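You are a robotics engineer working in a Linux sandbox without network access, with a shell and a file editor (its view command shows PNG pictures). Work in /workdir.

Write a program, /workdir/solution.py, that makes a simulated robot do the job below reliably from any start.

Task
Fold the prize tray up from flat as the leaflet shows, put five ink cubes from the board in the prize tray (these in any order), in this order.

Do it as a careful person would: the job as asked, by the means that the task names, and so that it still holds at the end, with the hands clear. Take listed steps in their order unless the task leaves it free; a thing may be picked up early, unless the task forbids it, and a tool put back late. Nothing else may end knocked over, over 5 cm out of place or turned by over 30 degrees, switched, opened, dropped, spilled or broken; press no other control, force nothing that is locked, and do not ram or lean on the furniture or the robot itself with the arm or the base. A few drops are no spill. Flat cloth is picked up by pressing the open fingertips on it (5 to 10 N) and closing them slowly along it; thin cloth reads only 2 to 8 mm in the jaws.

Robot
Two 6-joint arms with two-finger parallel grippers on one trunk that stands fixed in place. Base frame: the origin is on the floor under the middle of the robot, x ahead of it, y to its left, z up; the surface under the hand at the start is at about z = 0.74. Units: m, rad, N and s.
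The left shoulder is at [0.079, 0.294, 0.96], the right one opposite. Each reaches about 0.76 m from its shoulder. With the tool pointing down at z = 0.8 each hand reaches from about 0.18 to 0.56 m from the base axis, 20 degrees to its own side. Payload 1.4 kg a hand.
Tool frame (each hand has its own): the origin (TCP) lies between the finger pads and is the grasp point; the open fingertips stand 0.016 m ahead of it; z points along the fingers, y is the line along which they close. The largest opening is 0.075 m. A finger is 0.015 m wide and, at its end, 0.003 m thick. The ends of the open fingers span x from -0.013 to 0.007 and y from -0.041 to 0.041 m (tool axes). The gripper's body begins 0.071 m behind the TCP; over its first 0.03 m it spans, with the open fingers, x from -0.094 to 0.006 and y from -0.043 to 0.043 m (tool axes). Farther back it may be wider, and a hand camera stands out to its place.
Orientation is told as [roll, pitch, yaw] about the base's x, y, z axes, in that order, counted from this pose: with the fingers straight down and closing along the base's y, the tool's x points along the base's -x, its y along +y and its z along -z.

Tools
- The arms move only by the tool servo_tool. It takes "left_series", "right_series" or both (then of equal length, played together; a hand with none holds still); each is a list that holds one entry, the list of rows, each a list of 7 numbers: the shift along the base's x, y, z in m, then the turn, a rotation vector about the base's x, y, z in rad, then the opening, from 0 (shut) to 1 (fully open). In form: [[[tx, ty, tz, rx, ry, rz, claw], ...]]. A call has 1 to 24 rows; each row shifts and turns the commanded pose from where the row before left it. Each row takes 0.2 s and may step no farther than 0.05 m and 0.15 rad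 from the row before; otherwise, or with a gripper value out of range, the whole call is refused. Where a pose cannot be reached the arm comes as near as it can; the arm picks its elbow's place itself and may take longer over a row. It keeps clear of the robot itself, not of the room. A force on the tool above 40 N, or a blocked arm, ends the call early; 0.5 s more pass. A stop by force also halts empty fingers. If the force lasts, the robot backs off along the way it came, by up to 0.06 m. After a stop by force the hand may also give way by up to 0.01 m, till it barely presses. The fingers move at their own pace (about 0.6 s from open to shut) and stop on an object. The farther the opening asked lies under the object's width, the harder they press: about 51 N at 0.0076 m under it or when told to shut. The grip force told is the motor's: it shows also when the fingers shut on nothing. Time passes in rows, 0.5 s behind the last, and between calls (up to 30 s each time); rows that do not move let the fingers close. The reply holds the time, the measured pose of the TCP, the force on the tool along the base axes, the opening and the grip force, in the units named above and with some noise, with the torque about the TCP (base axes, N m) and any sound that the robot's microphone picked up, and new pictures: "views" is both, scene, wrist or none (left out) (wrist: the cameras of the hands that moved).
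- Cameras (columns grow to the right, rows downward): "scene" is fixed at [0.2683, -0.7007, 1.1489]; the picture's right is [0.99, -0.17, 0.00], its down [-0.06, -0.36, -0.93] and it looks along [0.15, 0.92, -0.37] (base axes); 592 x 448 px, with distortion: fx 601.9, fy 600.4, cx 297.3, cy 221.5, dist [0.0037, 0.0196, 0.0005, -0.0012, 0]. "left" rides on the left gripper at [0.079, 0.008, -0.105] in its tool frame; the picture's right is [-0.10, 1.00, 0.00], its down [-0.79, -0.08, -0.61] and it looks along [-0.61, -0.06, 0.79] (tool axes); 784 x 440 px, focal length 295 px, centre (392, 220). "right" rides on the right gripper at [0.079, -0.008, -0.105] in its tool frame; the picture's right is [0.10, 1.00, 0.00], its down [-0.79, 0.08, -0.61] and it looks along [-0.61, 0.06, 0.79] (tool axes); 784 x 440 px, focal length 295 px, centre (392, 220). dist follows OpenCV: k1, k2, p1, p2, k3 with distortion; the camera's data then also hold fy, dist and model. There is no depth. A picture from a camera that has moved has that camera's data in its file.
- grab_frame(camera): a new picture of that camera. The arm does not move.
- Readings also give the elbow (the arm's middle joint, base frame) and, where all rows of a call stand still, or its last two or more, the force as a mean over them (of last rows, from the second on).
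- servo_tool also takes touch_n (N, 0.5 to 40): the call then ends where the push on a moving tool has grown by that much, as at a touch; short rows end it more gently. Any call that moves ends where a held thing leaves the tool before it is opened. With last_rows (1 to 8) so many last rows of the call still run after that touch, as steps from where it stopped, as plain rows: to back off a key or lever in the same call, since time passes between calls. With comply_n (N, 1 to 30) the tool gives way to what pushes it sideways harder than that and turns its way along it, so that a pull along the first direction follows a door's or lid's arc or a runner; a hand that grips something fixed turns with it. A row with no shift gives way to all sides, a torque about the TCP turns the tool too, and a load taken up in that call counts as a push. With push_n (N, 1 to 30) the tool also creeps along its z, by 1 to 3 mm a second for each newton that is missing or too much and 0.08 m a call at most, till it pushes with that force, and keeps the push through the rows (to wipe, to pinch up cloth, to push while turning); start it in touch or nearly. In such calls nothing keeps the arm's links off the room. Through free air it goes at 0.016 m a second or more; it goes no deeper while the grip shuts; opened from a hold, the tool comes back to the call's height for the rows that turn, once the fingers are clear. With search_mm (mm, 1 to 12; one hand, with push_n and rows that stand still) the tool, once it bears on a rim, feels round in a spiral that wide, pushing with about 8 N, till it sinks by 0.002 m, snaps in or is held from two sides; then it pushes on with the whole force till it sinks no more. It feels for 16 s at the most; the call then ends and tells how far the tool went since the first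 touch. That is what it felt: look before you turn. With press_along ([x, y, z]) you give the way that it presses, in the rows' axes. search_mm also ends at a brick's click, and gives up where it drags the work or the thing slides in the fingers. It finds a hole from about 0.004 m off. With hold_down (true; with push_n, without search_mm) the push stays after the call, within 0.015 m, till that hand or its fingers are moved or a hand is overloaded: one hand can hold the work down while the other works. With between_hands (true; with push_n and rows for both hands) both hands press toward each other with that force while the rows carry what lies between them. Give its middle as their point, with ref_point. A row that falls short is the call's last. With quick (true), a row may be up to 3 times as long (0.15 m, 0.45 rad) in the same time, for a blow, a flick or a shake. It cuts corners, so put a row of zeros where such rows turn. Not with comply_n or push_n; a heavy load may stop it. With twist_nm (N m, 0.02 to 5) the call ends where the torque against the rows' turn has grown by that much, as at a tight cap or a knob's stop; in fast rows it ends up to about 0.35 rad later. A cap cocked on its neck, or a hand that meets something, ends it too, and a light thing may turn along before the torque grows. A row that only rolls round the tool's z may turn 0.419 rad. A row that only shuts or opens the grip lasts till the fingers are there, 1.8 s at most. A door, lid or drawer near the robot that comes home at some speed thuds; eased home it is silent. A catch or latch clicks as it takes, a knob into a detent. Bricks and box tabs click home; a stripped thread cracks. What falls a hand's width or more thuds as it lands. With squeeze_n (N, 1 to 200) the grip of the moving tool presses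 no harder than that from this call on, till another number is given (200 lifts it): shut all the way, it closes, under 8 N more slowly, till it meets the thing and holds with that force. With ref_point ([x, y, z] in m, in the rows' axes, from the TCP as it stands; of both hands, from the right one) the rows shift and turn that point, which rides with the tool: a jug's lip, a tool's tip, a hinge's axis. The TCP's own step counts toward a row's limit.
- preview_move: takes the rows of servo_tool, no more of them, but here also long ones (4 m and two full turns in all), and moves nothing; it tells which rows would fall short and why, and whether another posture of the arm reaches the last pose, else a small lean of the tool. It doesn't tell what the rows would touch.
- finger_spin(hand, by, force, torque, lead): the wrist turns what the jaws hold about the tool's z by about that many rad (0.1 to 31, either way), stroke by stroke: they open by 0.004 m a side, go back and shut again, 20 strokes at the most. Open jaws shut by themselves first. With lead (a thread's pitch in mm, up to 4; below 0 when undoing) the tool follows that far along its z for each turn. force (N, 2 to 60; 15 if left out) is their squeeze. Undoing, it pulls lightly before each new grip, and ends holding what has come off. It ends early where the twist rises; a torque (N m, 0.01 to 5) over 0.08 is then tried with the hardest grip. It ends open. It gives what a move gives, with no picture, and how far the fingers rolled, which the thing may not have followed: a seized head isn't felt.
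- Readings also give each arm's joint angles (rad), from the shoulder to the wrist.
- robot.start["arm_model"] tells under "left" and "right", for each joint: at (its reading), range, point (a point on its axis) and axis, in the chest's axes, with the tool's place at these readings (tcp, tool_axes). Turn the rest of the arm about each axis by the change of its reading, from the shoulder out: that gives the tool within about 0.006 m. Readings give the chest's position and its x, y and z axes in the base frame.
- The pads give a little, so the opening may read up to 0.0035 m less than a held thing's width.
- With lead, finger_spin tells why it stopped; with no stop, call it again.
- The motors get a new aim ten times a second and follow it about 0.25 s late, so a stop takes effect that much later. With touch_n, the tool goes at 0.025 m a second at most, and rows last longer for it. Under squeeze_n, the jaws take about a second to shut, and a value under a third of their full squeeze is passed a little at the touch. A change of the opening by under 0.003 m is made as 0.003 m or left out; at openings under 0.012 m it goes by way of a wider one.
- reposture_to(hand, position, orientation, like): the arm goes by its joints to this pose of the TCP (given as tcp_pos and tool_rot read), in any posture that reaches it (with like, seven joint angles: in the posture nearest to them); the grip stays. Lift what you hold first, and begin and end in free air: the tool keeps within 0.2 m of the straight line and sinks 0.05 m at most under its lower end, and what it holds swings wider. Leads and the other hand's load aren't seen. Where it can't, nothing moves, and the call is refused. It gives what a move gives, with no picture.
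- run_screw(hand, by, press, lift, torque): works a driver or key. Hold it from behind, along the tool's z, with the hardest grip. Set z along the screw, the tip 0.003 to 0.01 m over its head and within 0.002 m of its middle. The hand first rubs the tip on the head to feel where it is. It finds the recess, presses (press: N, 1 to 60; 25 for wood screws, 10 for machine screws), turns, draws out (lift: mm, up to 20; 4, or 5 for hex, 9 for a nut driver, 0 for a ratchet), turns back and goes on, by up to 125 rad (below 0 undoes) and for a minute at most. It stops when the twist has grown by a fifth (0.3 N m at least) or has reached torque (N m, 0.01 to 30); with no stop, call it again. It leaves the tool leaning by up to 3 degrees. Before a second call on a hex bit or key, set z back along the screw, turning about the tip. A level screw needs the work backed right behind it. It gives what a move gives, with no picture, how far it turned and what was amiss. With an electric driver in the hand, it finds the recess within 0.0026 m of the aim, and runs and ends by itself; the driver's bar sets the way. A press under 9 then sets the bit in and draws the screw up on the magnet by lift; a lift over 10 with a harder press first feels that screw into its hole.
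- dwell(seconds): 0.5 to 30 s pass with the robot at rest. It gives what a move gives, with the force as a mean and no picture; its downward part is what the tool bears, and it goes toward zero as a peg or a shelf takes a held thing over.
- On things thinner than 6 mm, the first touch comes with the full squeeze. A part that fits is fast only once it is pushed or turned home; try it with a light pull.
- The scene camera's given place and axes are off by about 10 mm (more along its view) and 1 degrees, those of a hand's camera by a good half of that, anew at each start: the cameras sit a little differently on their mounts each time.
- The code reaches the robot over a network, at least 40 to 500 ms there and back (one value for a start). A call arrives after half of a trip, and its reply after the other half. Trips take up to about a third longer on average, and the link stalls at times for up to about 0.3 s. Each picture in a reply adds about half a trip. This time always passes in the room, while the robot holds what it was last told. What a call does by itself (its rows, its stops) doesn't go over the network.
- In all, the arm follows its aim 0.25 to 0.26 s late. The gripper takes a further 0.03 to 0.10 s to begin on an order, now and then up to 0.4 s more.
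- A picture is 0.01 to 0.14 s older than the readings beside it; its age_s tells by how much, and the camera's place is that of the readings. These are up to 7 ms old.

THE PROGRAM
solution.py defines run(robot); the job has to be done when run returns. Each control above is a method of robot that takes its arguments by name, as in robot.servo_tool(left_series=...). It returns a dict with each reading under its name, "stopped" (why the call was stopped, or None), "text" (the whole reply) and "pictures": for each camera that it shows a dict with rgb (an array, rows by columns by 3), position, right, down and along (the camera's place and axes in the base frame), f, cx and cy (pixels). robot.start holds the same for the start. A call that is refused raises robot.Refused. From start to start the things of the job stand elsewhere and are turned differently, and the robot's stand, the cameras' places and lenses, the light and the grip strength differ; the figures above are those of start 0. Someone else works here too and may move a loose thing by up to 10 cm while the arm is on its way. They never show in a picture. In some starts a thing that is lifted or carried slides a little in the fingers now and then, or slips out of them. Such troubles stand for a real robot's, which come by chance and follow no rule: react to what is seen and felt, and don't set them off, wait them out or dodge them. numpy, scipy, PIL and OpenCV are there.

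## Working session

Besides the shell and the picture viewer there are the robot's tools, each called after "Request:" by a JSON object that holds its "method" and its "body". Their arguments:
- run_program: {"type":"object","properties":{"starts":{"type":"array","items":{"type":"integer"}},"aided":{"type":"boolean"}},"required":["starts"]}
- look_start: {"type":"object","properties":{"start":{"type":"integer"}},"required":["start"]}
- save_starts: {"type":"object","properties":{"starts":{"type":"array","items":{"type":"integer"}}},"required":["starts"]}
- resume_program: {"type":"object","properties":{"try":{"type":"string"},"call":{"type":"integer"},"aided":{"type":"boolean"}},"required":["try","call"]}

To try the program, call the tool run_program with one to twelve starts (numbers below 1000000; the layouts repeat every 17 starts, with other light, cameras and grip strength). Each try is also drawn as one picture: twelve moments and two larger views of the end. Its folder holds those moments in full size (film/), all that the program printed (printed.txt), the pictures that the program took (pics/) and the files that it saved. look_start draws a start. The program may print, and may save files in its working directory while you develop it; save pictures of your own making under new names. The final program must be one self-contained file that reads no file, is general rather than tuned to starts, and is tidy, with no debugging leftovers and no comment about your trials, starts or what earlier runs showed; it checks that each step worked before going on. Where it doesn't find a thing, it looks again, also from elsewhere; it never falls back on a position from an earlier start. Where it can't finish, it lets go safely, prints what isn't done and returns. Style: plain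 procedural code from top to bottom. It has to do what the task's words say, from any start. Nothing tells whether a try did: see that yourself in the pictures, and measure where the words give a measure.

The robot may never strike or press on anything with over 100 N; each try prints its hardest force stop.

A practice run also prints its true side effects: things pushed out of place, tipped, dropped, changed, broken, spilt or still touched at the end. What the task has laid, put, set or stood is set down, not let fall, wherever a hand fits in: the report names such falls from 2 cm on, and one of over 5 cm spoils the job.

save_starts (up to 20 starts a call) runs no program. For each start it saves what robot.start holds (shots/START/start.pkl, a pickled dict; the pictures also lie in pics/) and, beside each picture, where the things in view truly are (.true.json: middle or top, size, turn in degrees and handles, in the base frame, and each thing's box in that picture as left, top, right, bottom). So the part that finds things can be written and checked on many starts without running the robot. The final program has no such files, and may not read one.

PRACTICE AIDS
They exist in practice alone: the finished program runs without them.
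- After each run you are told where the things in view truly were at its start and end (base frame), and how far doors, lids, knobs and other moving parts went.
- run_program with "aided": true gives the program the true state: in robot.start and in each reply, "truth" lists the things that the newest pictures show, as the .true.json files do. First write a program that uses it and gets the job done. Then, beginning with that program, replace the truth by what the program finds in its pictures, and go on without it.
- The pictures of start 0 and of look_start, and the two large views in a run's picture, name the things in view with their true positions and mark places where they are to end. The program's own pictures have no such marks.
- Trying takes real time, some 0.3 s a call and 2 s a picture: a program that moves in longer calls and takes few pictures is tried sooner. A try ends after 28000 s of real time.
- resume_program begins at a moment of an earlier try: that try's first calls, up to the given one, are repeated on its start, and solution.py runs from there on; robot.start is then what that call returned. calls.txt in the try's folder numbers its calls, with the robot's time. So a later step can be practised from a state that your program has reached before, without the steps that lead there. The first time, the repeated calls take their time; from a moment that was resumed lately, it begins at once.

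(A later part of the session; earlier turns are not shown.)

```bash
cd /workdir; cat c_see.py
```

```text
# ---------------------------------------------------------------- pictures

def project(view, points):
    """Pixels of points that are given in the view's frame."""
    local = (points - view['eye']) @ view['axes']
    return local[..., :2] / np.maximum(local[..., 2:], 1e-3) * view['f'] + view['centre']


def sample(image, pixels):
    """The image's values at the pixels; zero outside it."""
    grid = pixels.astype(np.float32).reshape(-1, pixels.shape[-2], 2)
    return cv2.remap(image, grid, None, cv2.INTER_LINEAR).reshape(pixels.shape[:-1] + image.shape[2:])


def shifted(view, x):
    return dict(view, eye=view['eye'] + x[:3], axes=rotation(x[3:]) @ view['axes'])


def seen_from(view, c, T):
    """The view in the frame that has origin c and axes T in the view's present frame."""
    return dict(view, eye=T.T @ (view['eye'] - c), axes=T.T @ view['axes'])


def normals(view, points, directions):
    """Pixels of points on lines, and unit vectors across the lines' images."""
    pixels = project(view, points)
    along = project(view, points + directions * 1e-4) - pixels
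    return pixels, along[..., ::-1] * [1, -1] / (np.linalg.norm(along, axis=-1, keepdims=True) + 1e-12)


def find_edges(image, pixels, across, reach):
    """Where, within reach across each pixel, the image rises most steeply, and by how much."""
    steps = np.arange(-reach - 2, reach + 2.01, 0.5)
    profile = sample(image, pixels[:, None] + steps[None, :, None] * across[:, None])
    rise, steps = profile[:, 4:] - profile[:, :-4], steps[2:-2]
    k = np.argmax(rise[:, 1:-1] * (1 - 0.3 * (steps[1:-1] / (reach + 1)) ** 2), 1) + 1
    a, b, c = (rise[np.arange(len(k)), k + i] for i in (-1, 0, 1))
    offset = steps[k] + 0.5 * np.clip(0.5 * (a - c) / np.minimum(a - 2 * b + c, -1e-6), -1, 1)
    return pixels + offset[:, None] * across, b


def find_mount(hand, picture):
    """Place and axes of a hand's camera in the tool frame, from the outline of the fingers."""
    s = hand['sign']
    axes = np.array([[-0.0976 * s, 0.9952, 0], [-0.7871, -0.0772 * s, -0.612], [-0.609, -0.0597 * s, 0.7909]]).T
    view = dict(eye=np.array([0.079, 0.008 * s, -0.105]), axes=nearest_rotation(axes), f=picture['f'],
                centre=np.array([picture['cx'], picture['cy']]) - 0.5)
    points, directions = [], []
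    for s in (-1, 1):
        corners = (FINGER + Y * hand['width'] / 2) * [1, s, 1]
        for a, b, n in zip(corners[:-1], corners[1:], (12, 3, 2, 6, 12)):
            trim = 0.2 if n < 7 else 0.05
            points += [a + (b - a) * (trim + (1 - 2 * trim) * (i + 0.5) / n) for i in range(n)]
            directions += [(b - a) * s] * n
    points, directions = np.array(points), np.array(directions)
    image = np.log(cv2.GaussianBlur(picture['rgb'].max(2).astype(np.float32), (0, 0), 0.7) + 15)
    x = np.zeros(6)
    for reach in (28, 15, 8, 5, 3, 2, 2):
        pixels, across = normals(shifted(view, x), points, directions)
        edges, rise = find_edges(image, pixels, across, reach)
        x = solve(lambda x: 2 * ((project(shifted(view, x), points) - edges) * across).sum(1)[rise > 0.2],
                  x, np.zeros(6), np.array([0.0045] * 3 + [0.006] * 3), max(1, reach / 2))[0]
    return shifted(view, x)


def take_view(hand):
    """The picture in the hand's last reply, or else a new one, with the camera's pose in the hand's frame."""
    if hand['name'] not in hand['reply'].get('pictures', {}):
        take_readings(hand, hand['robot'].grab_frame(camera=hand['name']))
        log(hand, hand['reply'], '', TIP, None)  # DEV
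    rgb = cv2.GaussianBlur(hand['reply']['pictures'][hand['name']]['rgb'].astype(np.float32), (0, 0), 0.7)
    clear = np.zeros(rgb.shape[:2], np.float32)
    clear[3:-3, 3:-3] = 1
    body = np.array([[x, y, z] for x in (-0.096, 0.012) for y in (-0.068, 0.068) for z in (-0.066, -0.075)])
    finger = np.vstack([FINGER, [[-0.096, 0, -0.07], [-0.05, 0.012, -0.04], [-0.096, 0.02, -0.07], [0.008, 0, -0.06], [0.01, 0.024, -0.06]]])
    for part in [body] + [(finger + Y * hand['width'] / 2) * [1, s, 1] for s in (-1, 1)]:
        hull = cv2.convexHull(project(hand['mount'], part).round().astype(np.int32))
        cv2.fillConvexPoly(clear, hull, 0)
        cv2.polylines(clear, [hull], True, 0, 9)
    p, R = pose(hand, hand['mount']['eye'])
    red, green, blue = np.moveaxis(rgb, 2, 0)
    view = dict(hand['mount'], eye=p, axes=R @ hand['mount']['axes'], q=hand['q'].copy(), rgb=rgb, clear=clear,
                teal=(np.minimum(green, 1.1 * blue) - red) / (green + red + 20))
    keep(hand, view)  # DEV
    return view


def plane(xs, ys, z):
    """A level grid of points; rows go along x, columns along y."""
    return np.stack(np.broadcast_arrays(xs[:, None], ys[None, :], z), -1)


# ---------------------------------------------------------------- finding the blank, and learning the arms' errors from it

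def search_blank(view, reach, yaws):
    """Best fit of the flat blank near the origin of the view's frame: share of it that is seen, centre, axes."""
    cell, half = 0.004, 52
    steps = np.arange(-reach - half * cell, reach + half * cell, cell)
    pixels = project(view, plane(steps, steps, 0.0))
    evidence = (np.where(sample(view['teal'], pixels) > 0.16, 1, -1) * sample(view['clear'], pixels)).astype(np.float32)
    best = (-1, None, None)
    for yaw in yaws:
        shape = np.zeros((2 * half + 1,) * 2, np.uint8)
        corners = OUTLINE @ yawed(yaw)[:2, :2].T / cell + half
        cv2.fillPoly(shape, [(corners[:, ::-1] * 16).round().astype(np.int32)], 1, shift=4)
        kernel = 2 * shape.astype(np.float32) - cv2.dilate(shape, np.ones((9, 9), np.uint8))
        score = cv2.matchTemplate(evidence, kernel, cv2.TM_CCORR) / np.abs(kernel).sum()
        i, j = np.unravel_index(np.argmax(score), score.shape)
        if score[i, j] > best[0]:
            best = score[i, j], np.array([steps[i + half], steps[j + half], 0]), yawed(yaw)
    return best


def fit_blank(view):
    """The camera's pose over the flat blank, refined on its outline, with its covariance; None if too little fits."""
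    corners = np.c_[np.vstack([OUTLINE, OUTLINE[:1]]), np.full(len(OUTLINE) + 1, 0.0015)]
    points, directions = points_along(corners[::-1], 0.004, 0.001)
    x = np.zeros(6)
    for reach in (14, 8, 5, 3, 2, 2):
        pixels, across = normals(shifted(view, x), points, directions)
        edges, rise = find_edges(view['teal'], pixels, across, reach)
        inside, outside = (sample(view['teal'], edges + k * across) for k in (3, -3))
        good = (rise > 0.07) & (inside > 0.15) & (outside < 0.13) & (sample(view['clear'], edges) > 0.99)
        x, misfits, covariance = solve(lambda x: 2 * ((project(shifted(view, x), points) - edges) * across).sum(1)[good],
                                       x, np.zeros(6), np.array([0.03] * 3 + [0.1] * 3), max(1, reach / 2))
    if np.sum(np.abs(misfits) < 2) < 70:
        return None
    return dict(shifted(view, x), covariance=covariance + np.diag([0.0006] * 3 + [0.003] * 3) ** 2)


def learn_errors(hand, tray, views, tray_spread):
    """Fit the arm's errors and the blank's place to the camera poses that were seen. Gives the rms misfit."""
    weights = [np.linalg.inv(np.linalg.cholesky(view['covariance'])) for view in views]

    def frame(x):
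        return dict(c=tray['c'] + [x[-3], x[-2], 0], T=about(UP, x[-1]) @ tray['T'])

    def misfit(x):
        poses = [true_chain(hand, view['q'], x[:-3], frame(x))[:2] for view in views]
        return np.concatenate([weight @ np.r_[p + R @ hand['mount']['eye'] - view['eye'],
                                              rotation_vector(R @ hand['mount']['axes'] @ view['axes'].T)]
                               for (p, R), view, weight in zip(poses, views, weights)])

    x, misfits, _ = solve(misfit, np.r_[hand['errors'], 0, 0, 0], np.r_[ERROR_MEAN, 0, 0, 0],
                          np.r_[ERROR_SPREAD, np.array([1, 1, 5]) * tray_spread], 2.5)
    hand['errors'] = x[:-3]
    tray.update(frame(x))
    return np.sqrt(np.mean(misfits ** 2))


def find_blank(hand, tray):
    """Look for the flat blank, from where the hand is and then from elsewhere."""
    hand['frame'] = dict(TABLE, c=TABLE['c'] + 0.42 * X + 0.1 * Y)
    for spot in (None, (-0.02, 0.1), (0.03, 0.0), (-0.02, 0.25), (-0.06, -0.1), (-0.1, 0.1)):
        if spot:
            R = leaning(X, 10) @ DOWN
            travel(hand, within_reach(hand, np.r_[spot, 0.22], R), R, OPEN, views='wrist')
        share, c, T = search_blank(take_view(hand), 0.4, range(-90, 90, 4))
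        say('find', share, c, heading(T[:, 0]))  # DEV
        if share > 0.55:
            tray.update(c=hand['frame']['c'] + c, T=T)
            return True
    return False


def sight_blank(hand, tray, stands, tray_spread):
    """Look at the blank from several stands (x, y, height, yaw, pitch, roll). Gives the views, or none if they disagree."""
    views, misfit = [], np.inf
    hand['errors'] = ERROR_MEAN.copy()
    for x, y, height, yaw, pitch, roll in stands:
        hand['frame'] = TABLE
        R = yawed(yaw) @ leaning(X, pitch) @ leaning(Y, roll) @ DOWN
        p = within_reach(hand, np.r_[tray['c'][:2] + [x, y], height], R)
        if p is None or not travel(hand, p, R, 0.0, views='wrist'):
            continue
        hand['frame'] = tray
        view = take_view(hand)
        view = fit_blank(seen_from(view, *search_blank(view, 0.12, range(-21, 22, 3))[1:]))
        if view:
            views.append(view)
            misfit = learn_errors(hand, tray, views, tray_spread)
        say('sight', hand['name'], len(views), '%.2f' % misfit)  # DEV
    return views if len(views) >= 4 and misfit < 2 else []


def learn_print(tray, views):
    """Note the card's colour and the print on the tray's floor, by which the tray is followed from here on."""
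    pixels = [project(view, plane(np.arange(-58, 59) / 1000, np.arange(-86, 87) / 1000, CARD)) for view in views]
    clear = np.array([sample(view['clear'], at) for view, at in zip(views, pixels)]) > 0.99
    teal = np.array([sample(view['teal'], at) for view, at in zip(views, pixels)])
    tray['teal'] = np.median(teal[clear])
    tray['print'] = ((strokes(teal, 15) * clear).sum(0) / np.maximum(clear.sum(0), 1)).astype(np.float32)


def strokes(teal, size):
    """Thin pale lines on teal."""
    if teal.ndim > 2:
        return np.array([strokes(layer, size) for layer in teal])
    return cv2.morphologyEx(teal, cv2.MORPH_BLACKHAT, np.ones((size, size), np.uint8))


def learn_table(tray, views):
    """Map how far each place lies inside the free part of the table; below zero off it or under another thing."""
    grid = plane(np.arange(0.1, 0.8, 0.005), np.arange(-0.4, 0.7, 0.005), TABLE['c'][2])
    local = (grid - tray['c']) @ tray['T']
    beyond = np.array([[-cv2.pointPolygonTest(OUTLINE.astype(np.float32), (float(x), float(y)), True) for x, y, _ in row] for row in local])
    votes = np.zeros(beyond.shape)
    for view in views:
        pixels = project(view, local)
        seen = sample(view['clear'], pixels) > 0.99
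        shade = np.log(sample(view['rgb'], pixels) + 10)
        shade -= np.median(shade[seen & (beyond > 0.005) & (beyond < 0.025)], 0)
        alike = (np.ptp(shade, axis=2) < 0.085) & (shade[..., 1] > -0.7) & (shade[..., 1] < 0.35)
        votes += seen * np.where(alike, 1, -1) / np.linalg.norm(local - view['eye'], axis=2) ** 2
    free = cv2.morphologyEx(((votes > 0) | (beyond < 0.002)).astype(np.uint8), cv2.MORPH_CLOSE, np.ones((3, 3), np.uint8))
    labels = cv2.connectedComponents(cv2.morphologyEx(free, cv2.MORPH_OPEN, np.ones((9, 9), np.uint8)))[1]
    free = (labels == labels.flat[np.argmin(beyond)]).astype(np.uint8)
    tray['room'] = 0.005 * (cv2.distanceTransform(free, cv2.DIST_L2, 3) - cv2.distanceTransform(1 - free, cv2.DIST_L2, 3))


def room_at(tray, points):
    return sample(tray['room'], (points[..., 1::-1] - [-0.4, 0.1]) / 0.005)


def survey(left, right):
    """Find the flat blank and learn both arms' errors, the print and the free table from it."""
    tray = dict(wall={-1: 0, 1: 0}, ear={(side, end): 0 for side in (-1, 1) for end in (-1, 1)}, end={-1: (0, 0), 1: (0, 0)})
    park(right)
    for _ in range(3):
        if not find_blank(left, tray):
            continue
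        views = sight_blank(left, tray, [(0, 0, 0.17, 0, -5, 0), (-0.03, 0, 0.07, 0, 10, 20), (-0.03, 0.02, 0.07, -30, 0, -25),
                                         (0, 0.06, 0.07, -90, 0, 0), (-0.02, 0.11, 0.06, -90, 25, 20), (0.02, -0.03, 0.07, -80, -15, -25),
                                         (-0.02, -0.04, 0.07, 60, 0, 0), (-0.06, 0, 0.15, -20, -10, 0)], 0.1)
        park(left)
        if not views:
            continue
        learn_print(tray, views)
        learn_table(tray, views)
        views = sight_blank(right, tray, [(-0.04, -0.12, 0.12, 45, 10, 0), (-0.03, -0.09, 0.07, 90, 25, 0), (-0.06, -0.1, 0.07, 10, 10, 30),
                                          (-0.02, -0.11, 0.07, 70, 10, -20), (-0.04, -0.04, 0.07, 60, 30, 0), (-0.05, -0.2, 0.1, 0, 0, 0),
                                          (0, -0.22, 0.09, 90, 25, 15)], 1e-5)
        park(right)
        if views:
            left['frame'] = right['frame'] = tray
            return tray
    return None


# ---------------------------------------------------------------- following the tray and its flaps

def match_print(view, tray, cell, reach, yaws):
    """Best fit of the floor's print near the origin of the view's frame: likeness (0 to 1), shift, turn."""
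    half, slack = int(0.105 / cell), int(reach / cell)
    steps = np.arange(-half - slack, half + slack + 1) * cell
    pixels = project(view, plane(steps, steps, CARD))
    clear = (sample(view['clear'], pixels) > 0.99).astype(np.float32)
    teal = sample(cv2.GaussianBlur(view['teal'], (0, 0), 500 * cell), pixels)
    seen = strokes(np.where(clear > 0, teal, 0).astype(np.float32), int(0.015 / cell) | 1) * clear
    known = cv2.GaussianBlur(tray['print'], (0, 0), 400 * cell)
    grid = plane(steps[slack:-slack], steps[slack:-slack], 0.0)
    scores = []
    for yaw in yaws:
        at = (grid @ yawed(yaw))[..., 1::-1] * 1000 + [86, 58]
        inside = sample(np.ones_like(known), at)
        pattern = sample(known, at) - inside * known.mean()
        power = np.maximum(cv2.matchTemplate(seen ** 2, inside, cv2.TM_CCORR), 0.3 * np.sum(pattern ** 2))
        scores.append(cv2.matchTemplate(seen, pattern, cv2.TM_CCORR) / np.sqrt(power * np.sum(pattern ** 2)))
    scores = np.pad(scores, 1, mode='reflect')
    peak = np.array(np.unravel_index(np.argmax(scores[1:-1, 1:-1, 1:-1]), np.array(scores.shape) - 2)) + 1
    top = scores[tuple(peak)]
    low, high = (np.array([scores[tuple(peak + s * step)] for step in np.eye(3, dtype=int)]) for s in (-1, 1))
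    k, i, j = peak - 1 + 0.5 * (low - high) / np.minimum(low - 2 * top + high, -1e-9)
    return top, np.array([i - slack, j - slack, 0]) * cell, yawed(np.interp(k, np.arange(len(yaws)), yaws))


def track(hand, tray, yaws=range(-40, 41, 4)):
    """Set the tray's place by the hand's picture. Gives the view in the tray's new frame, or None if it isn't found."""
    view = take_view(hand)
    _, shift, turn = match_print(view, tray, 0.003, 0.15, yaws)
    likeness, more, further = match_print(seen_from(view, shift, turn), tray, 0.001, 0.005, np.arange(-4, 4.1, 1))
    shift, turn = shift + turn @ more, turn @ further
    DEV['track'] = '%.2f %s %.1f' % (likeness, (shift[:2] * 1000).round(), heading(turn[:, 0]))  # DEV
    if likeness < 0.35:
        say('lost', DEV['n'], DEV['track'])  # DEV
        return None
    tray.update(c=tray['c'] + tray['T'] @ shift, T=tray['T'] @ turn)
    return dict(seen_from(view, shift, turn), moved=np.linalg.norm(shift) + 0.1 * np.linalg.norm(rotation_vector(turn)))


def wall_point(side, wall, up, along, ear=0.0):
    """A point of a long wall or its ear that lies so far from the wall's hinge and along it when flat."""
    beyond = np.maximum(0, np.abs(along) - EAR_HINGE)
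    inward = beyond * sin(ear)
    return np.stack(np.broadcast_arrays(side * (WALL_HINGE + up * cos(wall) - inward * sin(wall)),
                                        along - np.sign(along) * beyond * (1 - cos(ear)),
                                        CARD / 2 + up * sin(wall) + inward * cos(wall)), -1)


def end_point(end, outer, curl, across, length):
    """A point of an end flap that lies so far from its hinge when flat; curl is the bend from outer to inner wall."""
    angles = outer, outer + np.maximum(0, 0.72 * (curl - 50)), outer + curl
    parts = np.minimum(length, OUTER), np.clip(length - OUTER, 0, TOP), np.maximum(0, length - OUTER - TOP)
    return np.stack(np.broadcast_arrays(across, end * (END_HINGE + sum(part * cos(a) for part, a in zip(parts, angles))),
                                        CARD / 2 + sum(part * sin(a) for part, a in zip(parts, angles))), -1)


def evidence(views, tray, shape, edges, faces):
    """For each guess of a flap's shape: how many of its edge points show an edge, less its face points that aren't teal."""
    points, directions = (np.vstack(parts) for parts in zip(*(points_along(np.array(edge) / 1000, 0.005) for edge in edges)))
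    on_edge, ahead, on_face = (shape(*flat.T) for flat in (points, points + 0.001 * directions, np.array(faces) / 1000))
    total = 0
    for view in views:
        teal = np.clip(view['teal'] / tray['teal'], 0.2, 0.9)
        pixels, across = normals(view, on_edge, ahead - on_edge)
        step = np.abs(sample(teal, pixels + 1.5 * across) - sample(teal, pixels - 1.5 * across))
        total = total + np.sum((np.minimum(step / 0.35, 1) - 0.25) * sample(view['clear'], pixels), -1)
        pixels = project(view, on_face)
        total = total - np.sum((sample(teal, pixels) < 0.45) * sample(view['clear'], pixels), -1)
    return total


def measure_flaps(views, tray, ends):
    """Set the angles of the long walls, and of the ears and end flaps at the given ends."""
    for side in (-1, 1):
        angles = np.arange(-2, 112.0)
        score = evidence(views, tray, lambda up, along: wall_point(side, angles[:, None], up, along),
                         [[(44, -92), (44, 92)]], [(36, along) for along in range(-85, 86, 10)])
        for end in (-1, 1):
            score = score + evidence(views, tray, lambda up, along: wall_point(side, angles[:, None], up, end * along, tray['ear'][side, end]),
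                                     [[(42.4, 96), (40, 128), (26.7, 153.3), (5, 153.3)]], [(30, 110), (28, 130), (15, 145)]) * (tray['ear'][side, end] < 8)
        tray['wall'][side] = wall = angles[np.argmax(score)]
        for end in ends if wall > 60 else ():
            angles = np.arange(-6, 150.0)
            score = evidence(views, tray, lambda up, along: wall_point(side, wall, up, end * along, angles[:, None]),
                             [[(42.4, 96), (40, 128), (26.7, 153.3), (5, 153.3)]], [(30, 110), (28, 130), (15, 145)])
            tray['ear'][side, end] = angles[np.argmax(score)]
    for end in ends:
        outer, curl = (grid.reshape(-1, 1) for grid in np.meshgrid(np.arange(-2, 100.0, 2), np.arange(-4, 196.0, 2)))
        score = evidence(views, tray, lambda across, length: end_point(end, outer, curl, across, length),
                         [[(-64, 2), (-64, 44)], [(64, 2), (64, 44)], [(-61, 49), (-58, 91.7), (58, 91.7), (61, 49)]],
                         [(across, length) for across in (-50, -25, 0, 25, 50) for length in (20, 38, 56, 70, 85)])
        tray['end'][end] = outer[np.argmax(score), 0], curl[np.argmax(score), 0]


def find_again(hand, tray):
    """Look for the tray from higher up and from several sides."""
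    hand['frame'] = TABLE
    for offset in (0 * X, 0.1 * Y, -0.1 * Y, 0.08 * X, -0.08 * X):
        hand['frame'] = TABLE
        travel(hand, within_reach(hand, np.r_[tray['c'][:2], 0.2] + offset, DOWN), DOWN, OPEN, views='wrist', squeeze_n=200)
        hand['frame'] = tray
        if track(hand, tray, range(-180, 180, 4)):
            return
    raise ValueError('the tray is not to be seen')


def look(hand, tray, focus, out, ends=()):
    """Look down on a part of the tray from two stands, and measure the tray's place and its flaps."""
    views = []
    for _ in range(6):
        R = upright_for(hand, focus + 0.1 * UP, out)
        k = 1 - 2 * len(views)
        stand = within_reach(hand, focus + k * (0.045 * out + 0.02 * R[:, 0]) + 0.12 * UP, R)
        if stand is None:
            out = np.cross(UP, out)
            continue
        travel(hand, stand, R, OPEN, views='wrist', squeeze_n=200)
        DEV['focus'] = focus, out, ends, len(views)  # DEV
        view = track(hand, tray)
        DEV['focus'] = None  # DEV
        if not view:
            find_again(hand, tray)
        views = views + [view] if view and view['moved'] < 0.03 else []
        if len(views) == 2:
            measure_flaps(views, tray, ends)
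            compare(tray, ends)  # DEV
            return
    raise ValueError('the tray does not come into clear view')


def still_there(hand, tray):
    """Refine the tray's place from the picture that the hand took on arriving above it. False if it was moved."""
    view = track(hand, tray)
    return not view or view['moved'] < 0.012
```

```bash
cd /workdir; cat d_fold.py; cat dev.py x2.py mk.sh res.sh
```

```text
# ---------------------------------------------------------------- moving the tray

def awkwardness(tray, centres, end):
    """How badly each place suits the tray, with the given end to the left and still to be folded."""
    near = 0.075 if min(tray['wall'].values()) > 60 else 0.118
    back = 0.12 if tray['end'][-end][0] > 60 else 0.2
    needs = np.array([(-0.06, -back, 4), (0, -back, 4), (0.06, -back, 4), (0.125, -0.1, 2), (0.125, 0.1, 2), (-near, -0.05, 1),
                      (-near, 0.05, 1), (-0.045, 0.15, 0.5), (0.045, 0.15, 0.5), (0, 0.2, 0.1)])
    lack = np.maximum(0, 0.008 - room_at(tray, centres[:, None, :2] + needs[:, :2]))
    x, y = centres[:, 0], centres[:, 1]
    return lack @ needs[:, 2] + 0.15 * np.abs(x - 0.385) + np.maximum(0, 0.35 - x) + 0.08 * np.abs(y - 0.15)


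def best_place(tray, end):
    """The best place for the tray, and how much worse its present one is."""
    centres = plane(np.arange(0.34, 0.47, 0.005), np.arange(-0.05, 0.35, 0.005), TABLE['c'][2]).reshape(-1, 3)
    cost = awkwardness(tray, centres, end)
    return centres[np.argmin(cost)], awkwardness(tray, tray['c'][None], end)[0] - cost.min()


def drag(hand, tray, goal):
    """Draw the flat blank toward a place with the fingertips pressed lightly on it."""
    shift = tray['T'].T @ (goal - tray['c'])
    along = shift / np.linalg.norm(shift)
    spot = 0.04 * along + CARD * UP
    R = leaning(tray['T'].T @ X, 12) @ tray['T'].T @ DOWN
    if travel(hand, spot + 0.06 * UP, R, 0.05, views='wrist') and still_there(hand, tray) and place(hand, spot + 0.006 * UP, R):
        glide(hand, [(spot,), (None, None, None, -DRAG * UP)], step=0.005, tag='drag on')
        glide(hand, [(None, None, None, 0.6 * DRAG * along - DRAG * UP), (spot + shift,), ()], step=0.008, tag='dragged')
        glide(hand, [(pose(hand)[0] + 0.06 * UP,)], mode='free', tag='drag off')


def carry(hand, tray, goal, turn):
    """Take the tray by a long wall, slide it to a place and turn it there as far as the wrist allows."""
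    shift = tray['T'].T @ (goal - tray['c'])
    stages = [(0 * X, 0), (shift / 2, 0), (shift, 0)] + [(shift, a) for a in np.linspace(0, turn, int(abs(turn) / 10) + 2)[1:]]
    ways = []
    for side, wall in tray['wall'].items():
        for R in (leaning(side * X, wall - 90) @ facing(s * Y) for s in (1, -1) if wall > 60):
            way, worst = [], 0.3
            for offset, angle in stages:
                stage = offset + yawed(angle) @ wall_point(side, wall, 0.02, 0.0), yawed(angle) @ R
                spare = margin(hand, *stage)
                if spare < 0.08:
                    break
                way, worst = way + [stage], min(worst, spare)
            ways.append((len(way) + worst, way))
    way = max(ways, key=lambda option: option[0])[1]
    if len(way) < 2:
        raise ValueError('no long wall of the tray is within reach')
    p, R = way[0]
    if not (travel(hand, p - 0.055 * R[:, 2], R, 0.03, views='wrist', squeeze_n=200) and still_there(hand, tray) and place(hand, p, R)):
        return
    if glide(hand, [(None, None, 0.0), (), ()], squeeze_n=30, tag='wall gripped') and hand['width'] < 0.006:
        glide(hand, [(point + 0.004 * UP, axes) for point, axes in way] + [way[-1], ()], step=0.015, tag='carried %d' % len(way))
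    p, R = pose(hand)
    glide(hand, [(None, None, 0.03), (), (), (p - 0.05 * R[:, 2],)], mode='free', squeeze_n=200, tag='let go')
    if len(way) > 2:
        expect_move(tray, way[0], (p, R))


def expect_move(tray, before, after):
    """Take the tray to have gone along with the hand, until the next look."""
    turn = yawed(heading((after[1] @ before[1].T)[:, 0]))
    shift = (after[0] - turn @ before[0]) * [1, 1, 0]
    tray.update(c=tray['c'] + tray['T'] @ shift, T=tray['T'] @ turn)


def settle(hand, tray, end):
    """Bring the tray to a good place with the given end to the left. True if it had to be moved."""
    for moves in range(6):
        turn = (90 - heading(end * tray['T'][:, 1]) + 240) % 360 - 240  # a half turn swings that end past the robot's side
        goal, gain = best_place(tray, end)
        if abs(turn) < 14 and gain < 0.012:
            return moves > 0
        say('-- settle', goal, gain, turn)  # DEV
        carry(hand, tray, goal, turn)
        look(hand, tray, 0 * X, Y)
    raise ValueError('the tray does not let itself be moved')


# ---------------------------------------------------------------- folding with one hand
# One finger pins the card to the table while the other bends a flap. A 'pinch' holds the pinned spot,
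# the direction 'out' from there to the other finger, and the tool's upright axes.

def pin_tip(pinch, width):
    return TIP - np.sign(pinch['upright'][:, 1] @ pinch['out']) * width / 2 * Y


def pinch_pose(pinch, roll, width):
    """Place and axes of the tool when it is rolled about the pinning fingertip, which lifts the other one."""
    R = leaning(pinch['out'], roll) @ pinch['upright']
    return pinch['spot'] + 0.003 * max(0, sin(roll)) * UP - R @ pin_tip(pinch, width), R


def note_spot(hand, pinch):
    pinch['spot'] = np.r_[pose(hand, pin_tip(pinch, hand['width']))[0][:2], CARD]


def plan_pinch(hand, hinge, out, inset, most, aside=0.0):
    """The pinch, inset from a hinge, in the posture that can roll farthest; 'top' tells how far, up to 'most'."""
    options = []
    for along in (np.cross(UP, out), np.cross(out, UP)):
        pinch = dict(spot=hinge - inset * out - aside * along + CARD * UP, out=out, upright=facing(along), hinge=hinge, top=-1)
        for roll in np.linspace(0, most, 10):
            if margin(hand, *pinch_pose(pinch, roll, 0.065), TCP) < 0.07:
                break
            pinch['top'] = roll
        options.append((pinch['top'] - 2 * np.linalg.norm(rotation_vector(pinch['upright'] @ pose(hand)[1].T)), pinch))
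    return max(options, key=lambda option: option[0])[1]


def land(hand, tray, pinch, roll, press, width=OPEN):
    p, R = pinch_pose(pinch, roll, width)
    done = (travel(hand, p + 0.06 * UP, R, width, TCP, views='wrist', squeeze_n=200) and still_there(hand, tray)
            and place(hand, p + 0.006 * UP, R, width, TCP) and glide(hand, [(p,), (None, None, None, -press * UP)], TCP, step=0.005))
    note_spot(hand, pinch)
    return done


def leave(hand, pinch, width=OPEN):
    """Let the flap spring back while the card is still pinned, then lift off."""
    if hand['push'][2] > -1:
        return glide(hand, [(None, None, width), (), (pose(hand)[0] + 0.03 * UP,)], mode='free', squeeze_n=200)
    roll = np.degrees(rotation_vector(pose(hand)[1] @ pinch['upright'].T) @ np.cross(pinch['out'], UP))
    hand['opening'] = hand['width']
    note_spot(hand, pinch)
    way = [(*pinch_pose(pinch, roll, w), w, -8 * UP) for w in np.linspace(hand['width'], width, int(abs(width - hand['width']) / 0.01) + 2)]
    return glide(hand, way + [(), (way[-1][0] + 0.05 * UP, None, None, 0 * UP)], TCP, squeeze_n=200)


def lift_flap(hand, tray, pinch, length, rest):
    """Catch a low flap's edge on the free finger's pad and roll the hand, which bends the flap some way up."""
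    reach, height = length * cos(rest), length * sin(rest)
    if not land(hand, tray, pinch, -2, 20):
        return
    width = (pinch['hinge'] - pinch['spot']) @ pinch['out'] + reach
    hand['opening'] = width - 0.014
    if not glide(hand, [pinch_pose(pinch, -1.5, width), ()], TCP, squeeze_n=17, tag='closed %.1f' % (width * 1000)):
        return
    note_spot(hand, pinch)
    angles = np.arange(rest, 125)
    ahead, above = hand['width'] - reach + length * cos(angles), length * sin(angles)
    span = np.hypot(ahead, above)
    rolls = np.degrees(np.arctan2(above, ahead) - np.arcsin(np.minimum(1, height / span)))
    widths = np.sqrt(np.maximum(0, span ** 2 - height ** 2))
    top = min(pinch['top'], np.interp(60, angles - rolls, rolls))
    hand['opening'] = np.interp(top, rolls, widths) - 0.012
    glide(hand, [pinch_pose(pinch, roll, np.interp(roll, rolls, widths)) for roll in np.linspace(0, top, int(top / 7) + 2)[1:]], TCP, turn=0.14, tag='rolled %d' % top)


def fold_flap(hand, tray, pinch, peak, radius):
    """Close the jaws on a steep flap, so that the free fingertip bends it past square to the peak angle."""
    if not land(hand, tray, pinch, 0, 22):
        return
    inset = (pinch['hinge'] - pinch['spot']) @ pinch['out']
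    way = [(*pinch_pose(pinch, 2, 0.068), 0.068)]
    for angle in np.arange(peak, 79, -12)[::-1]:
        roll = min(pinch['top'], heading([inset + radius * cos(angle) + CARD * sin(angle), radius * sin(angle) - CARD * cos(angle)]))
        width = min(0.066, (inset * sin(angle) + CARD) / sin(angle - roll))
        way.append((*pinch_pose(pinch, roll, width), width))
    glide(hand, way + [()], TCP, squeeze_n=25, turn=0.07, tag='folded %d in%.0f' % (peak, inset * 1000))


def wall_pinch(hand, side, rest):
    return plan_pinch(hand, side * WALL_HINGE * X, side * X, min(0.046, 0.0695 - WALL * cos(rest) - 0.002 * (rest > 5)), 36)


def bend_wall(hand, tray, side):
    """One stroke that brings a long wall nearer to upright."""
    rest = tray['wall'][side] if tray['wall'][side] > 4 else 0
    pinch = wall_pinch(hand, side, rest)
    if rest < 45:
        lift_flap(hand, tray, pinch, WALL, rest)
    elif rest < 65:
        fold_flap(hand, tray, pinch, 142, 0.026)
    else:
        fold_flap(hand, tray, pinch, 158, 0.031)
    leave(hand, pinch)


def ear_pinches(hand, side, end):
    """The pinches that draw an ear in from straight, from first to last."""
    spot = np.array([0.016 * side, 0.074 * end, CARD])
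    turns = [yawed(-side * end * angle) for angle in (60, 50, 40, 30, 20, 10, 2, 0, 0, 0)]
    options = [[dict(spot=spot, out=turn @ (end * Y), upright=turn @ facing(s * X)) for turn in turns] for s in (1, -1)]
    spare = [min(margin(hand, *pinch_pose(pinch, 10, OPEN), TCP) for pinch in (pinches[0], pinches[-1])) for pinches in options]
    return options[np.argmax(spare)] if max(spare) > 0.08 else None


def bend_ear(hand, tray, side, end):
    """One stroke that brings an ear nearer to square."""
    if tray['ear'][side, end] < 40:
        # One finger pins the floor; the other swings round from outside and draws the ear in.
        first, *others = ear_pinches(hand, side, end)
        pinch = first
        if land(hand, tray, first, 10, 12):
            widths = OPEN, OPEN, 0.07, 0.064, 0.054, 0.044, 0.034, 0.024, 0.014
            glide(hand, [(*pinch_pose(dict(pinch, spot=first['spot']), 10, w), w) for pinch, w in zip(others, widths)] + [()], TCP, squeeze_n=12, tag='ear turned')
            pinch = others[-1]
        leave(hand, pinch)
    else:
        # One finger pins the end flap; as the jaws open, the back of the other pushes the ear past square.
        upright = upright_for(hand, np.array([0.03 * side, 0.11 * end, 0]), Y)
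        across = 0.043 if upright[0, 0] * side > 0 else 0.02
        pinch = dict(spot=np.array([across * side, 0.143 * end, CARD]), out=-end * Y, upright=upright)
        if land(hand, tray, pinch, 8, 14, 0.014):
            glide(hand, [(*pinch_pose(pinch, 8, w), w) for w in np.linspace(0.014, OPEN, 8)[1:]] + [()], TCP, tag='ear creased')
        leave(hand, pinch, 0.03)


def bend_inner_wall(hand, tray, end):
    rest = tray['end'][end][1] if tray['end'][end][1] > 4 else 0
    length = INNER + TOP / 2
    inset = min(0.03, 0.0695 - length * cos(rest) - 0.002 * (rest > 5))
    pinch = plan_pinch(hand, end * (END_HINGE + OUTER + TOP / 2) * Y, end * Y, inset, 34, 0.008)
    lift_flap(hand, tray, pinch, length, rest)
    leave(hand, pinch)


def crease_top(hand, tray, end):
    """Press the inner wall flat on the free pad and roll, which breaks the second crease of the narrow top."""
    pinch = plan_pinch(hand, end * END_HINGE * Y, end * Y, -0.028, 16, 0.008)
    if land(hand, tray, pinch, 1, 25, 0.06):
        flush = 0.0505 - (pinch['spot'] - pinch['hinge']) @ pinch['out']
        if glide(hand, [(*pinch_pose(pinch, 1, w), w) for w in np.linspace(0.06, flush + 0.004, 5)[1:]] + [()], TCP, squeeze_n=16, tag='near'):
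            hand['opening'] = 0.003
            for roll, less in ((1, 0), (9, 0.004), (16, 0.008)):
                if not glide(hand, [pinch_pose(pinch, roll, flush - less), ()], TCP, tag='top %d' % roll):
                    break
    leave(hand, pinch)


# ---------------------------------------------------------------- closing an end with both hands

def hold_floor(hand, tray, end):
    """Pin the floor near the other end, leaning away from the end that is being closed."""
    for lean, along in ((26, 0.052), (34, 0.042), (42, 0.032)):
        spot = -along * end * Y + CARD * UP
        R = leaning(end * Y, lean) @ tray['T'].T @ yawed(heading(end * tray['T'][:, 1]) - 90) @ DOWN
        if min(margin(hand, spot, R), margin(hand, spot - 0.07 * R[:, 2], R)) > 0.08:
            return (travel(hand, spot - 0.07 * R[:, 2], R, 0.0, views='wrist', squeeze_n=200) and still_there(hand, tray)
                    and place(hand, spot + 0.007 * UP, R) and glide(hand, [(spot,), (None, None, None, -15 * UP)], step=0.005, tag='hold %d' % lean))
    raise ValueError('the right hand cannot reach the tray')


def release_floor(hand):
    p, R = pose(hand)
    glide(hand, [(p - 0.07 * R[:, 2], R, None, 0 * UP)])
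    park(hand)


def erect(hand, tray, end):
    """Grip the inner wall and pull the outer wall up by it."""
    upright = upright_for(hand, end * END_HINGE * Y + 0.03 * UP, Y)

    def grip(outer, curl):
        return end_point(end, outer, curl, 0.0, OUTER + TOP + 0.022), leaning(end * Y, np.clip(outer + curl - 90, -20, 20)) @ upright

    p, R = grip(*tray['end'][end])
    if not (travel(hand, p - 0.05 * R[:, 2], R, 0.03, height=0.11, squeeze_n=200) and place(hand, p, R, tag='start')
            and glide(hand, [(None, None, 0.0), ()], squeeze_n=30, tag='gripped')):
        return
    for outer, top, total in ((30, 62, 102), (55, 80, 105), (70, 90, 108), (80, 95, 110), (45, 75, 110)):
        s, h = np.array([[cos(a), sin(a)] for a in (outer, top, total)]).T @ [OUTER, TOP, 0.022]
        stage = np.array([0, end * (END_HINGE + s), h + CARD / 2]), leaning(end * Y, total - 90) @ upright
        if not glide(hand, [stage, ()], step=0.005, mode='follow' if outer != 45 else 'free', tag='raised %d' % outer):
            break
    p, R = pose(hand)
    glide(hand, [(None, None, 0.05), (), (), (p - 0.03 * R[:, 2],), (p + 0.06 * UP, upright)], mode='free', squeeze_n=200, tag='away')


def tuck(hand, tray, end):
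    """One finger pushes the outer wall upright while the other rolls the inner wall over the ears and down inside them."""
    upright = upright_for(hand, end * END_HINGE * Y + 0.03 * UP, Y)
    pinch = dict(out=-end * Y, upright=upright)

    def outer_tip(outside, height, lean, width):
        R = leaning(-end * Y, lean) @ upright
        return np.array([0, end * (END_HINGE + outside / 1000), height / 1000]) - R @ pin_tip(pinch, width / 1000), R, width / 1000

    if not (travel(hand, *outer_tip(75, 75, 30, 32), TCP, height=0.11, squeeze_n=200) and place(hand, *outer_tip(70, 34, 30, 32), TCP, tag='start')):
        return False
    return all(glide(hand, [outer_tip(*stage), ()], TCP, step=0.006, mode='follow', squeeze_n=20, tag='tuck %d %d' % stage[:2])
               for stage in ((42, 34, 30, 32), (24, 35, 30, 32), (10, 35, 28, 32), (7, 33, 10, 30), (6, 26, 0, 24), (4, 20, 0, 15)))


def latch(hand, end):
    """Squeeze the double wall lightly and slide down it until both tabs have clicked into the floor."""
    upright = upright_for(hand, end * END_HINGE * Y + 0.03 * UP, Y)
    heard = hand['clicks']
    for squeeze in (9, 7, 11, 9):
        spot = end * (END_HINGE - 0.003) * Y
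        place(hand, spot + 0.034 * UP, upright, 0.013, squeeze_n=200, tag='up')
        glide(hand, [(spot + 0.03 * UP, None, 0.0), (), (), ()], squeeze_n=squeeze, tag='shut %d' % squeeze)
        for height, press in ((0.024, 1.4), (0.012, 1.7)):
            glide(hand, [(spot + height * UP, None, None, -press * squeeze * UP), ()], tag='slid')
        glide(hand, [(None, None, 0.013, 0 * UP), ()], squeeze_n=200)
        if hand['clicks'] >= heard + 2:
            return True
    return False


def close_end(left, right, tray, end):
    focus = end * 0.12 * Y
    travel(left, end * 0.19 * Y + 0.13 * UP, upright_for(left, focus, Y), OPEN)
    latched = False
    if hold_floor(right, tray, end):
        for _ in range(3):
            if tray['end'][end][0] < 26:
                erect(left, tray, end)
                look(left, tray, focus, end * Y, [end])
        if tray['end'][end][0] >= 26:
            latched = tuck(left, tray, end) and latch(left, end)
            glide(left, [(None, None, 0.035), (), (pose(left)[0] * [1, 1, 0] + 0.09 * UP,)], mode='free', squeeze_n=200, tag='away')
    release_floor(right)
    return latched


# ---------------------------------------------------------------- the leaflet's steps

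def left_end(tray):
    return 1 if tray['T'][1, 1] > 0 else -1


def raise_long_walls(hand, tray):
    end = left_end(tray)
    for _ in range(5):
        ease = {side: min(wall_pinch(hand, side, rest)['top'] for rest in (0, 60)) - 0.1 * side * end for side in (-1, 1)}
        if max(ease.values()) > 29:
            break
        say('-- drag', ease, best_place(tray, end))  # DEV
        drag(hand, tray, best_place(tray, end)[0])
        look(hand, tray, 0 * X, Y)
    for side in sorted(ease, key=ease.get, reverse=True):
        for _ in range(25):
            if tray['wall'][side] >= 78:
                break
            if tray['wall'][-side] > 60:
                settle(hand, tray, end)
            bend_wall(hand, tray, side)
            look(hand, tray, side * WALL_HINGE * X, side * X)
        if tray['wall'][side] < 70:
            raise ValueError('a long wall does not stay up')


def turn_in_ears(hand, tray, end):
    for _ in range(14):
        look(hand, tray, end * 0.11 * Y, end * Y, [end])
        if settle(hand, tray, left_end(tray)):
            continue
        low = min((-1, 1), key=tray['wall'].get)
        side = min((-1, 1), key=lambda side: tray['ear'][side, end])
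        if tray['wall'][low] < 68:
            bend_wall(hand, tray, low)
        elif tray['ear'][side, end] < 74:
            bend_ear(hand, tray, side, end)
        else:
            return
    raise ValueError('the ears do not stay in')


def fold_end(left, right, tray, end):
    creases = 0
    for _ in range(30):
        outer, curl = tray['end'][end]
        if settle(left, tray, end):
            pass
        elif outer < 15 and (min(tray['ear'][side, end] for side in (-1, 1)) < 68 or min(tray['wall'].values()) < 66):
            turn_in_ears(left, tray, end)
        elif outer < 15 and curl < 45:
            bend_inner_wall(left, tray, end)
        elif outer < 15 and curl < 86 and creases < 3:
            crease_top(left, tray, end)
            creases += 1
        else:
            save_state('close%d_%d' % (end, DEV['n']), left, right, tray)  # DEV
            latched = close_end(left, right, tray, end)
            look(left, tray, end * 0.11 * Y, end * Y, [end])
            if tray['end'][end][0] > 80 and tray['end'][end][1] > 165:
                return
            if DEV.get('once'): raise ValueError('not latched')  # DEV
        look(left, tray, end * 0.12 * Y, end * Y, [end])
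    raise ValueError('an end wall does not latch')


def fold_tray(left, right, tray):
    raise_long_walls(left, tray)
    save_state('walls', left, right, tray)  # DEV
    end = left_end(tray)
    turn_in_ears(left, tray, end)
    if all(ear_pinches(left, side, -end) and margin(left, np.array([0.04 * side, -0.15 * end, 0.06]), upright_for(left, 0 * X, Y)) > 0.1 for side in (-1, 1)):
        turn_in_ears(left, tray, -end)
        look(left, tray, end * 0.12 * Y, end * Y, [end])
    save_state('ears', left, right, tray)  # DEV
    fold_end(left, right, tray, end)
    save_state('end1', left, right, tray)  # DEV
    fold_end(left, right, tray, -end)
    save_state('end2', left, right, tray)  # DEV


import pickle, os, time
DEV = dict(n=0, truth=[], known={}, tray=None, t0=time.time(), pics=0)
def say(*a):
    open('out.txt', 'a').write(' '.join(str(np.round(x, 3)) if isinstance(x, (np.ndarray, float, np.floating)) else str(x) for x in a) + '\n')
def tr():
    T = {t['name']: t for t in DEV['truth']}
    s = ''
    if 'prize tray' in T: s += '%d,%d,%d ' % (*[round(1000 * v) for v in T['prize tray']['centre'][:2]], T['prize tray']['yaw']) + ('t%s ' % T['prize tray']['tilt'] if T['prize tray']['tilt'] else '')
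    for k, t in sorted(DEV['known'].items()):
        if 'now' in t and abs(t['now']) > 2.5: s += ''.join(w[0] for w in k.split()[2:]) + (':%.0f ' if k in T else ':(%.0f) ') % t['now']
    return s
def log(hand, reply, tag, at, qgoal):
    DEV['n'] += 1
    if 'truth' in reply: DEV['truth'] = reply['truth']; DEV['known'].update({t['name']: t for t in reply['truth']})
    if qgoal is None: return
    p, R = pose(hand, at); g, Rg = true_chain(hand, qgoal)[:2]; g = g + Rg @ at
    f = lambda v: ','.join('%.0f' % x for x in v)
    extra = [l for l in reply['text'].split('\n') if 'out of reach' in l or 'heard' in l]
    if tag or extra or reply['stopped']:
        say(DEV['n'], tag, hand['name'][0], 'at', f(p * 1000), 'e', f((p - g) * 1000), 'F', f(hand['frame']['T'].T @ reply[hand['name'] + '_wrist_force']), 'w%.1f' % (hand['width'] * 1000), ('STOP ' + reply['stopped'][:70]) if reply['stopped'] else '', *[e[:200] for e in extra], '|', tr())
def plain(t): return {k: v for k, v in t.items() if k not in ('robot', 'reply', 'frame')} if isinstance(t, dict) else t
def keep(hand, view):
    os.makedirs('k', exist_ok=True)
    cv2.imwrite('k/%04d.jpg' % DEV['n'], hand['reply']['pictures'][hand['name']]['rgb'][..., ::-1], [cv2.IMWRITE_JPEG_QUALITY, 97, cv2.IMWRITE_JPEG_SAMPLING_FACTOR, cv2.IMWRITE_JPEG_SAMPLING_FACTOR_444])
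    pickle.dump(dict(hand=plain(hand), frame={k: v for k, v in hand['frame'].items() if k not in ('print', 'room')}, truth=hand['reply'].get('truth'), known=DEV['known'], focus=DEV.get('focus')), open('k/%04d.pkl' % DEV['n'], 'wb'))
def save_state(name, *things):
    pickle.dump((DEV['n'], DEV['known'], [plain(t) for t in things]), open(name + '.pkl', 'wb')); say('STATE', name, 'call', DEV['n'], 'real %d' % (time.time() - DEV['t0']), 'cpu %d' % time.process_time())
def resume(robot, path, n=None):
    DEV['n'], DEV['known'], (L, R, tray) = pickle.load(open(path, 'rb'))
    DEV['n'] = n or DEV['n']
    DEV['truth'] = robot.start.get('truth', []); DEV['known'].update({t['name']: t for t in DEV['truth']})
    for h in (L, R):
        h.update(robot=robot, frame=tray); take_readings(h, robot.start); h['reply'] = dict(robot.start, pictures={})
        if n: forget_command(h)
    return L, R, tray
def crash():
    import traceback
    say('CRASH', traceback.format_exc()[-900:])
cv2.setNumThreads(1)
AIDED = True
def compare(tray, ends):
    K = DEV['known']
    if 'prize tray' not in K: return say(DEV['n'], '==', seen_text(tray))
    f = 1 if yawed(K['prize tray']['yaw'] - 90)[:, 1] @ tray['T'][:, 1] > 0 else -1
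    a = lambda n: K.get('prize tray ' + n, {}).get('now', 0.0)
    S, N = {-f: 'back', f: 'front'}, {-f: 'left', f: 'right'}
    true = dict(wall={s: a(S[s] + ' wall') for s in S}, ear={(s, e): a('%s %s ear' % (N[e], S[s])) for s in S for e in N},
                end={e: (a(N[e] + ' outer wall'), a(N[e] + ' wall top') + a(N[e] + ' inner wall')) for e in N})
    bad = [abs(true['wall'][s] - tray['wall'][s]) for s in S] + [abs(true['ear'][s, e] - tray['ear'][s, e]) for s in S for e in ends] + [abs(x - y) for e in ends for x, y in zip(true['end'][e], tray['end'][e])]
    say(DEV['n'], '==', tr(), *(['SEEN', seen_text(tray)] if max(bad) > 7 else []))
    if AIDED: tray.update(true)
def seen_text(tray):
    return 'w %d %d' % (tray['wall'][-1], tray['wall'][1]) + ''.join(' [%+d: e %d %d o %d c %d]' % (e, tray['ear'][-1, e], tray['ear'][1, e], *tray['end'][e]) for e in (-1, 1))
DRAG = 5
def run(robot):
    try:
        DEV['once'] = True
        L, R = make_hand(robot, 'left'), make_hand(robot, 'right')
        tray = survey(L, R)
        save_state('cal', L, R, tray)
        fold_tray(L, R, tray)
    except Exception: crash()
#!/bin/bash
cd /workdir; cat a_base.py b_arm.py c_see.py $(ls d_*.py e_*.py 2>/dev/null) dev.py "$@" > solution.py; python3 -m py_compile solution.py
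#!/bin/bash
# res.sh pattern [width] : grep the newest batch
cd /workdir; b=$(ls runs | sort | tail -1 | cut -d_ -f1); for d in $(ls -d runs/${b}_* | sort -t t -k3 -n); do echo "## $d"; grep -E "$1" $d/out.txt | cut -c1-${2:-170} | tail -${3:-200}; done
```

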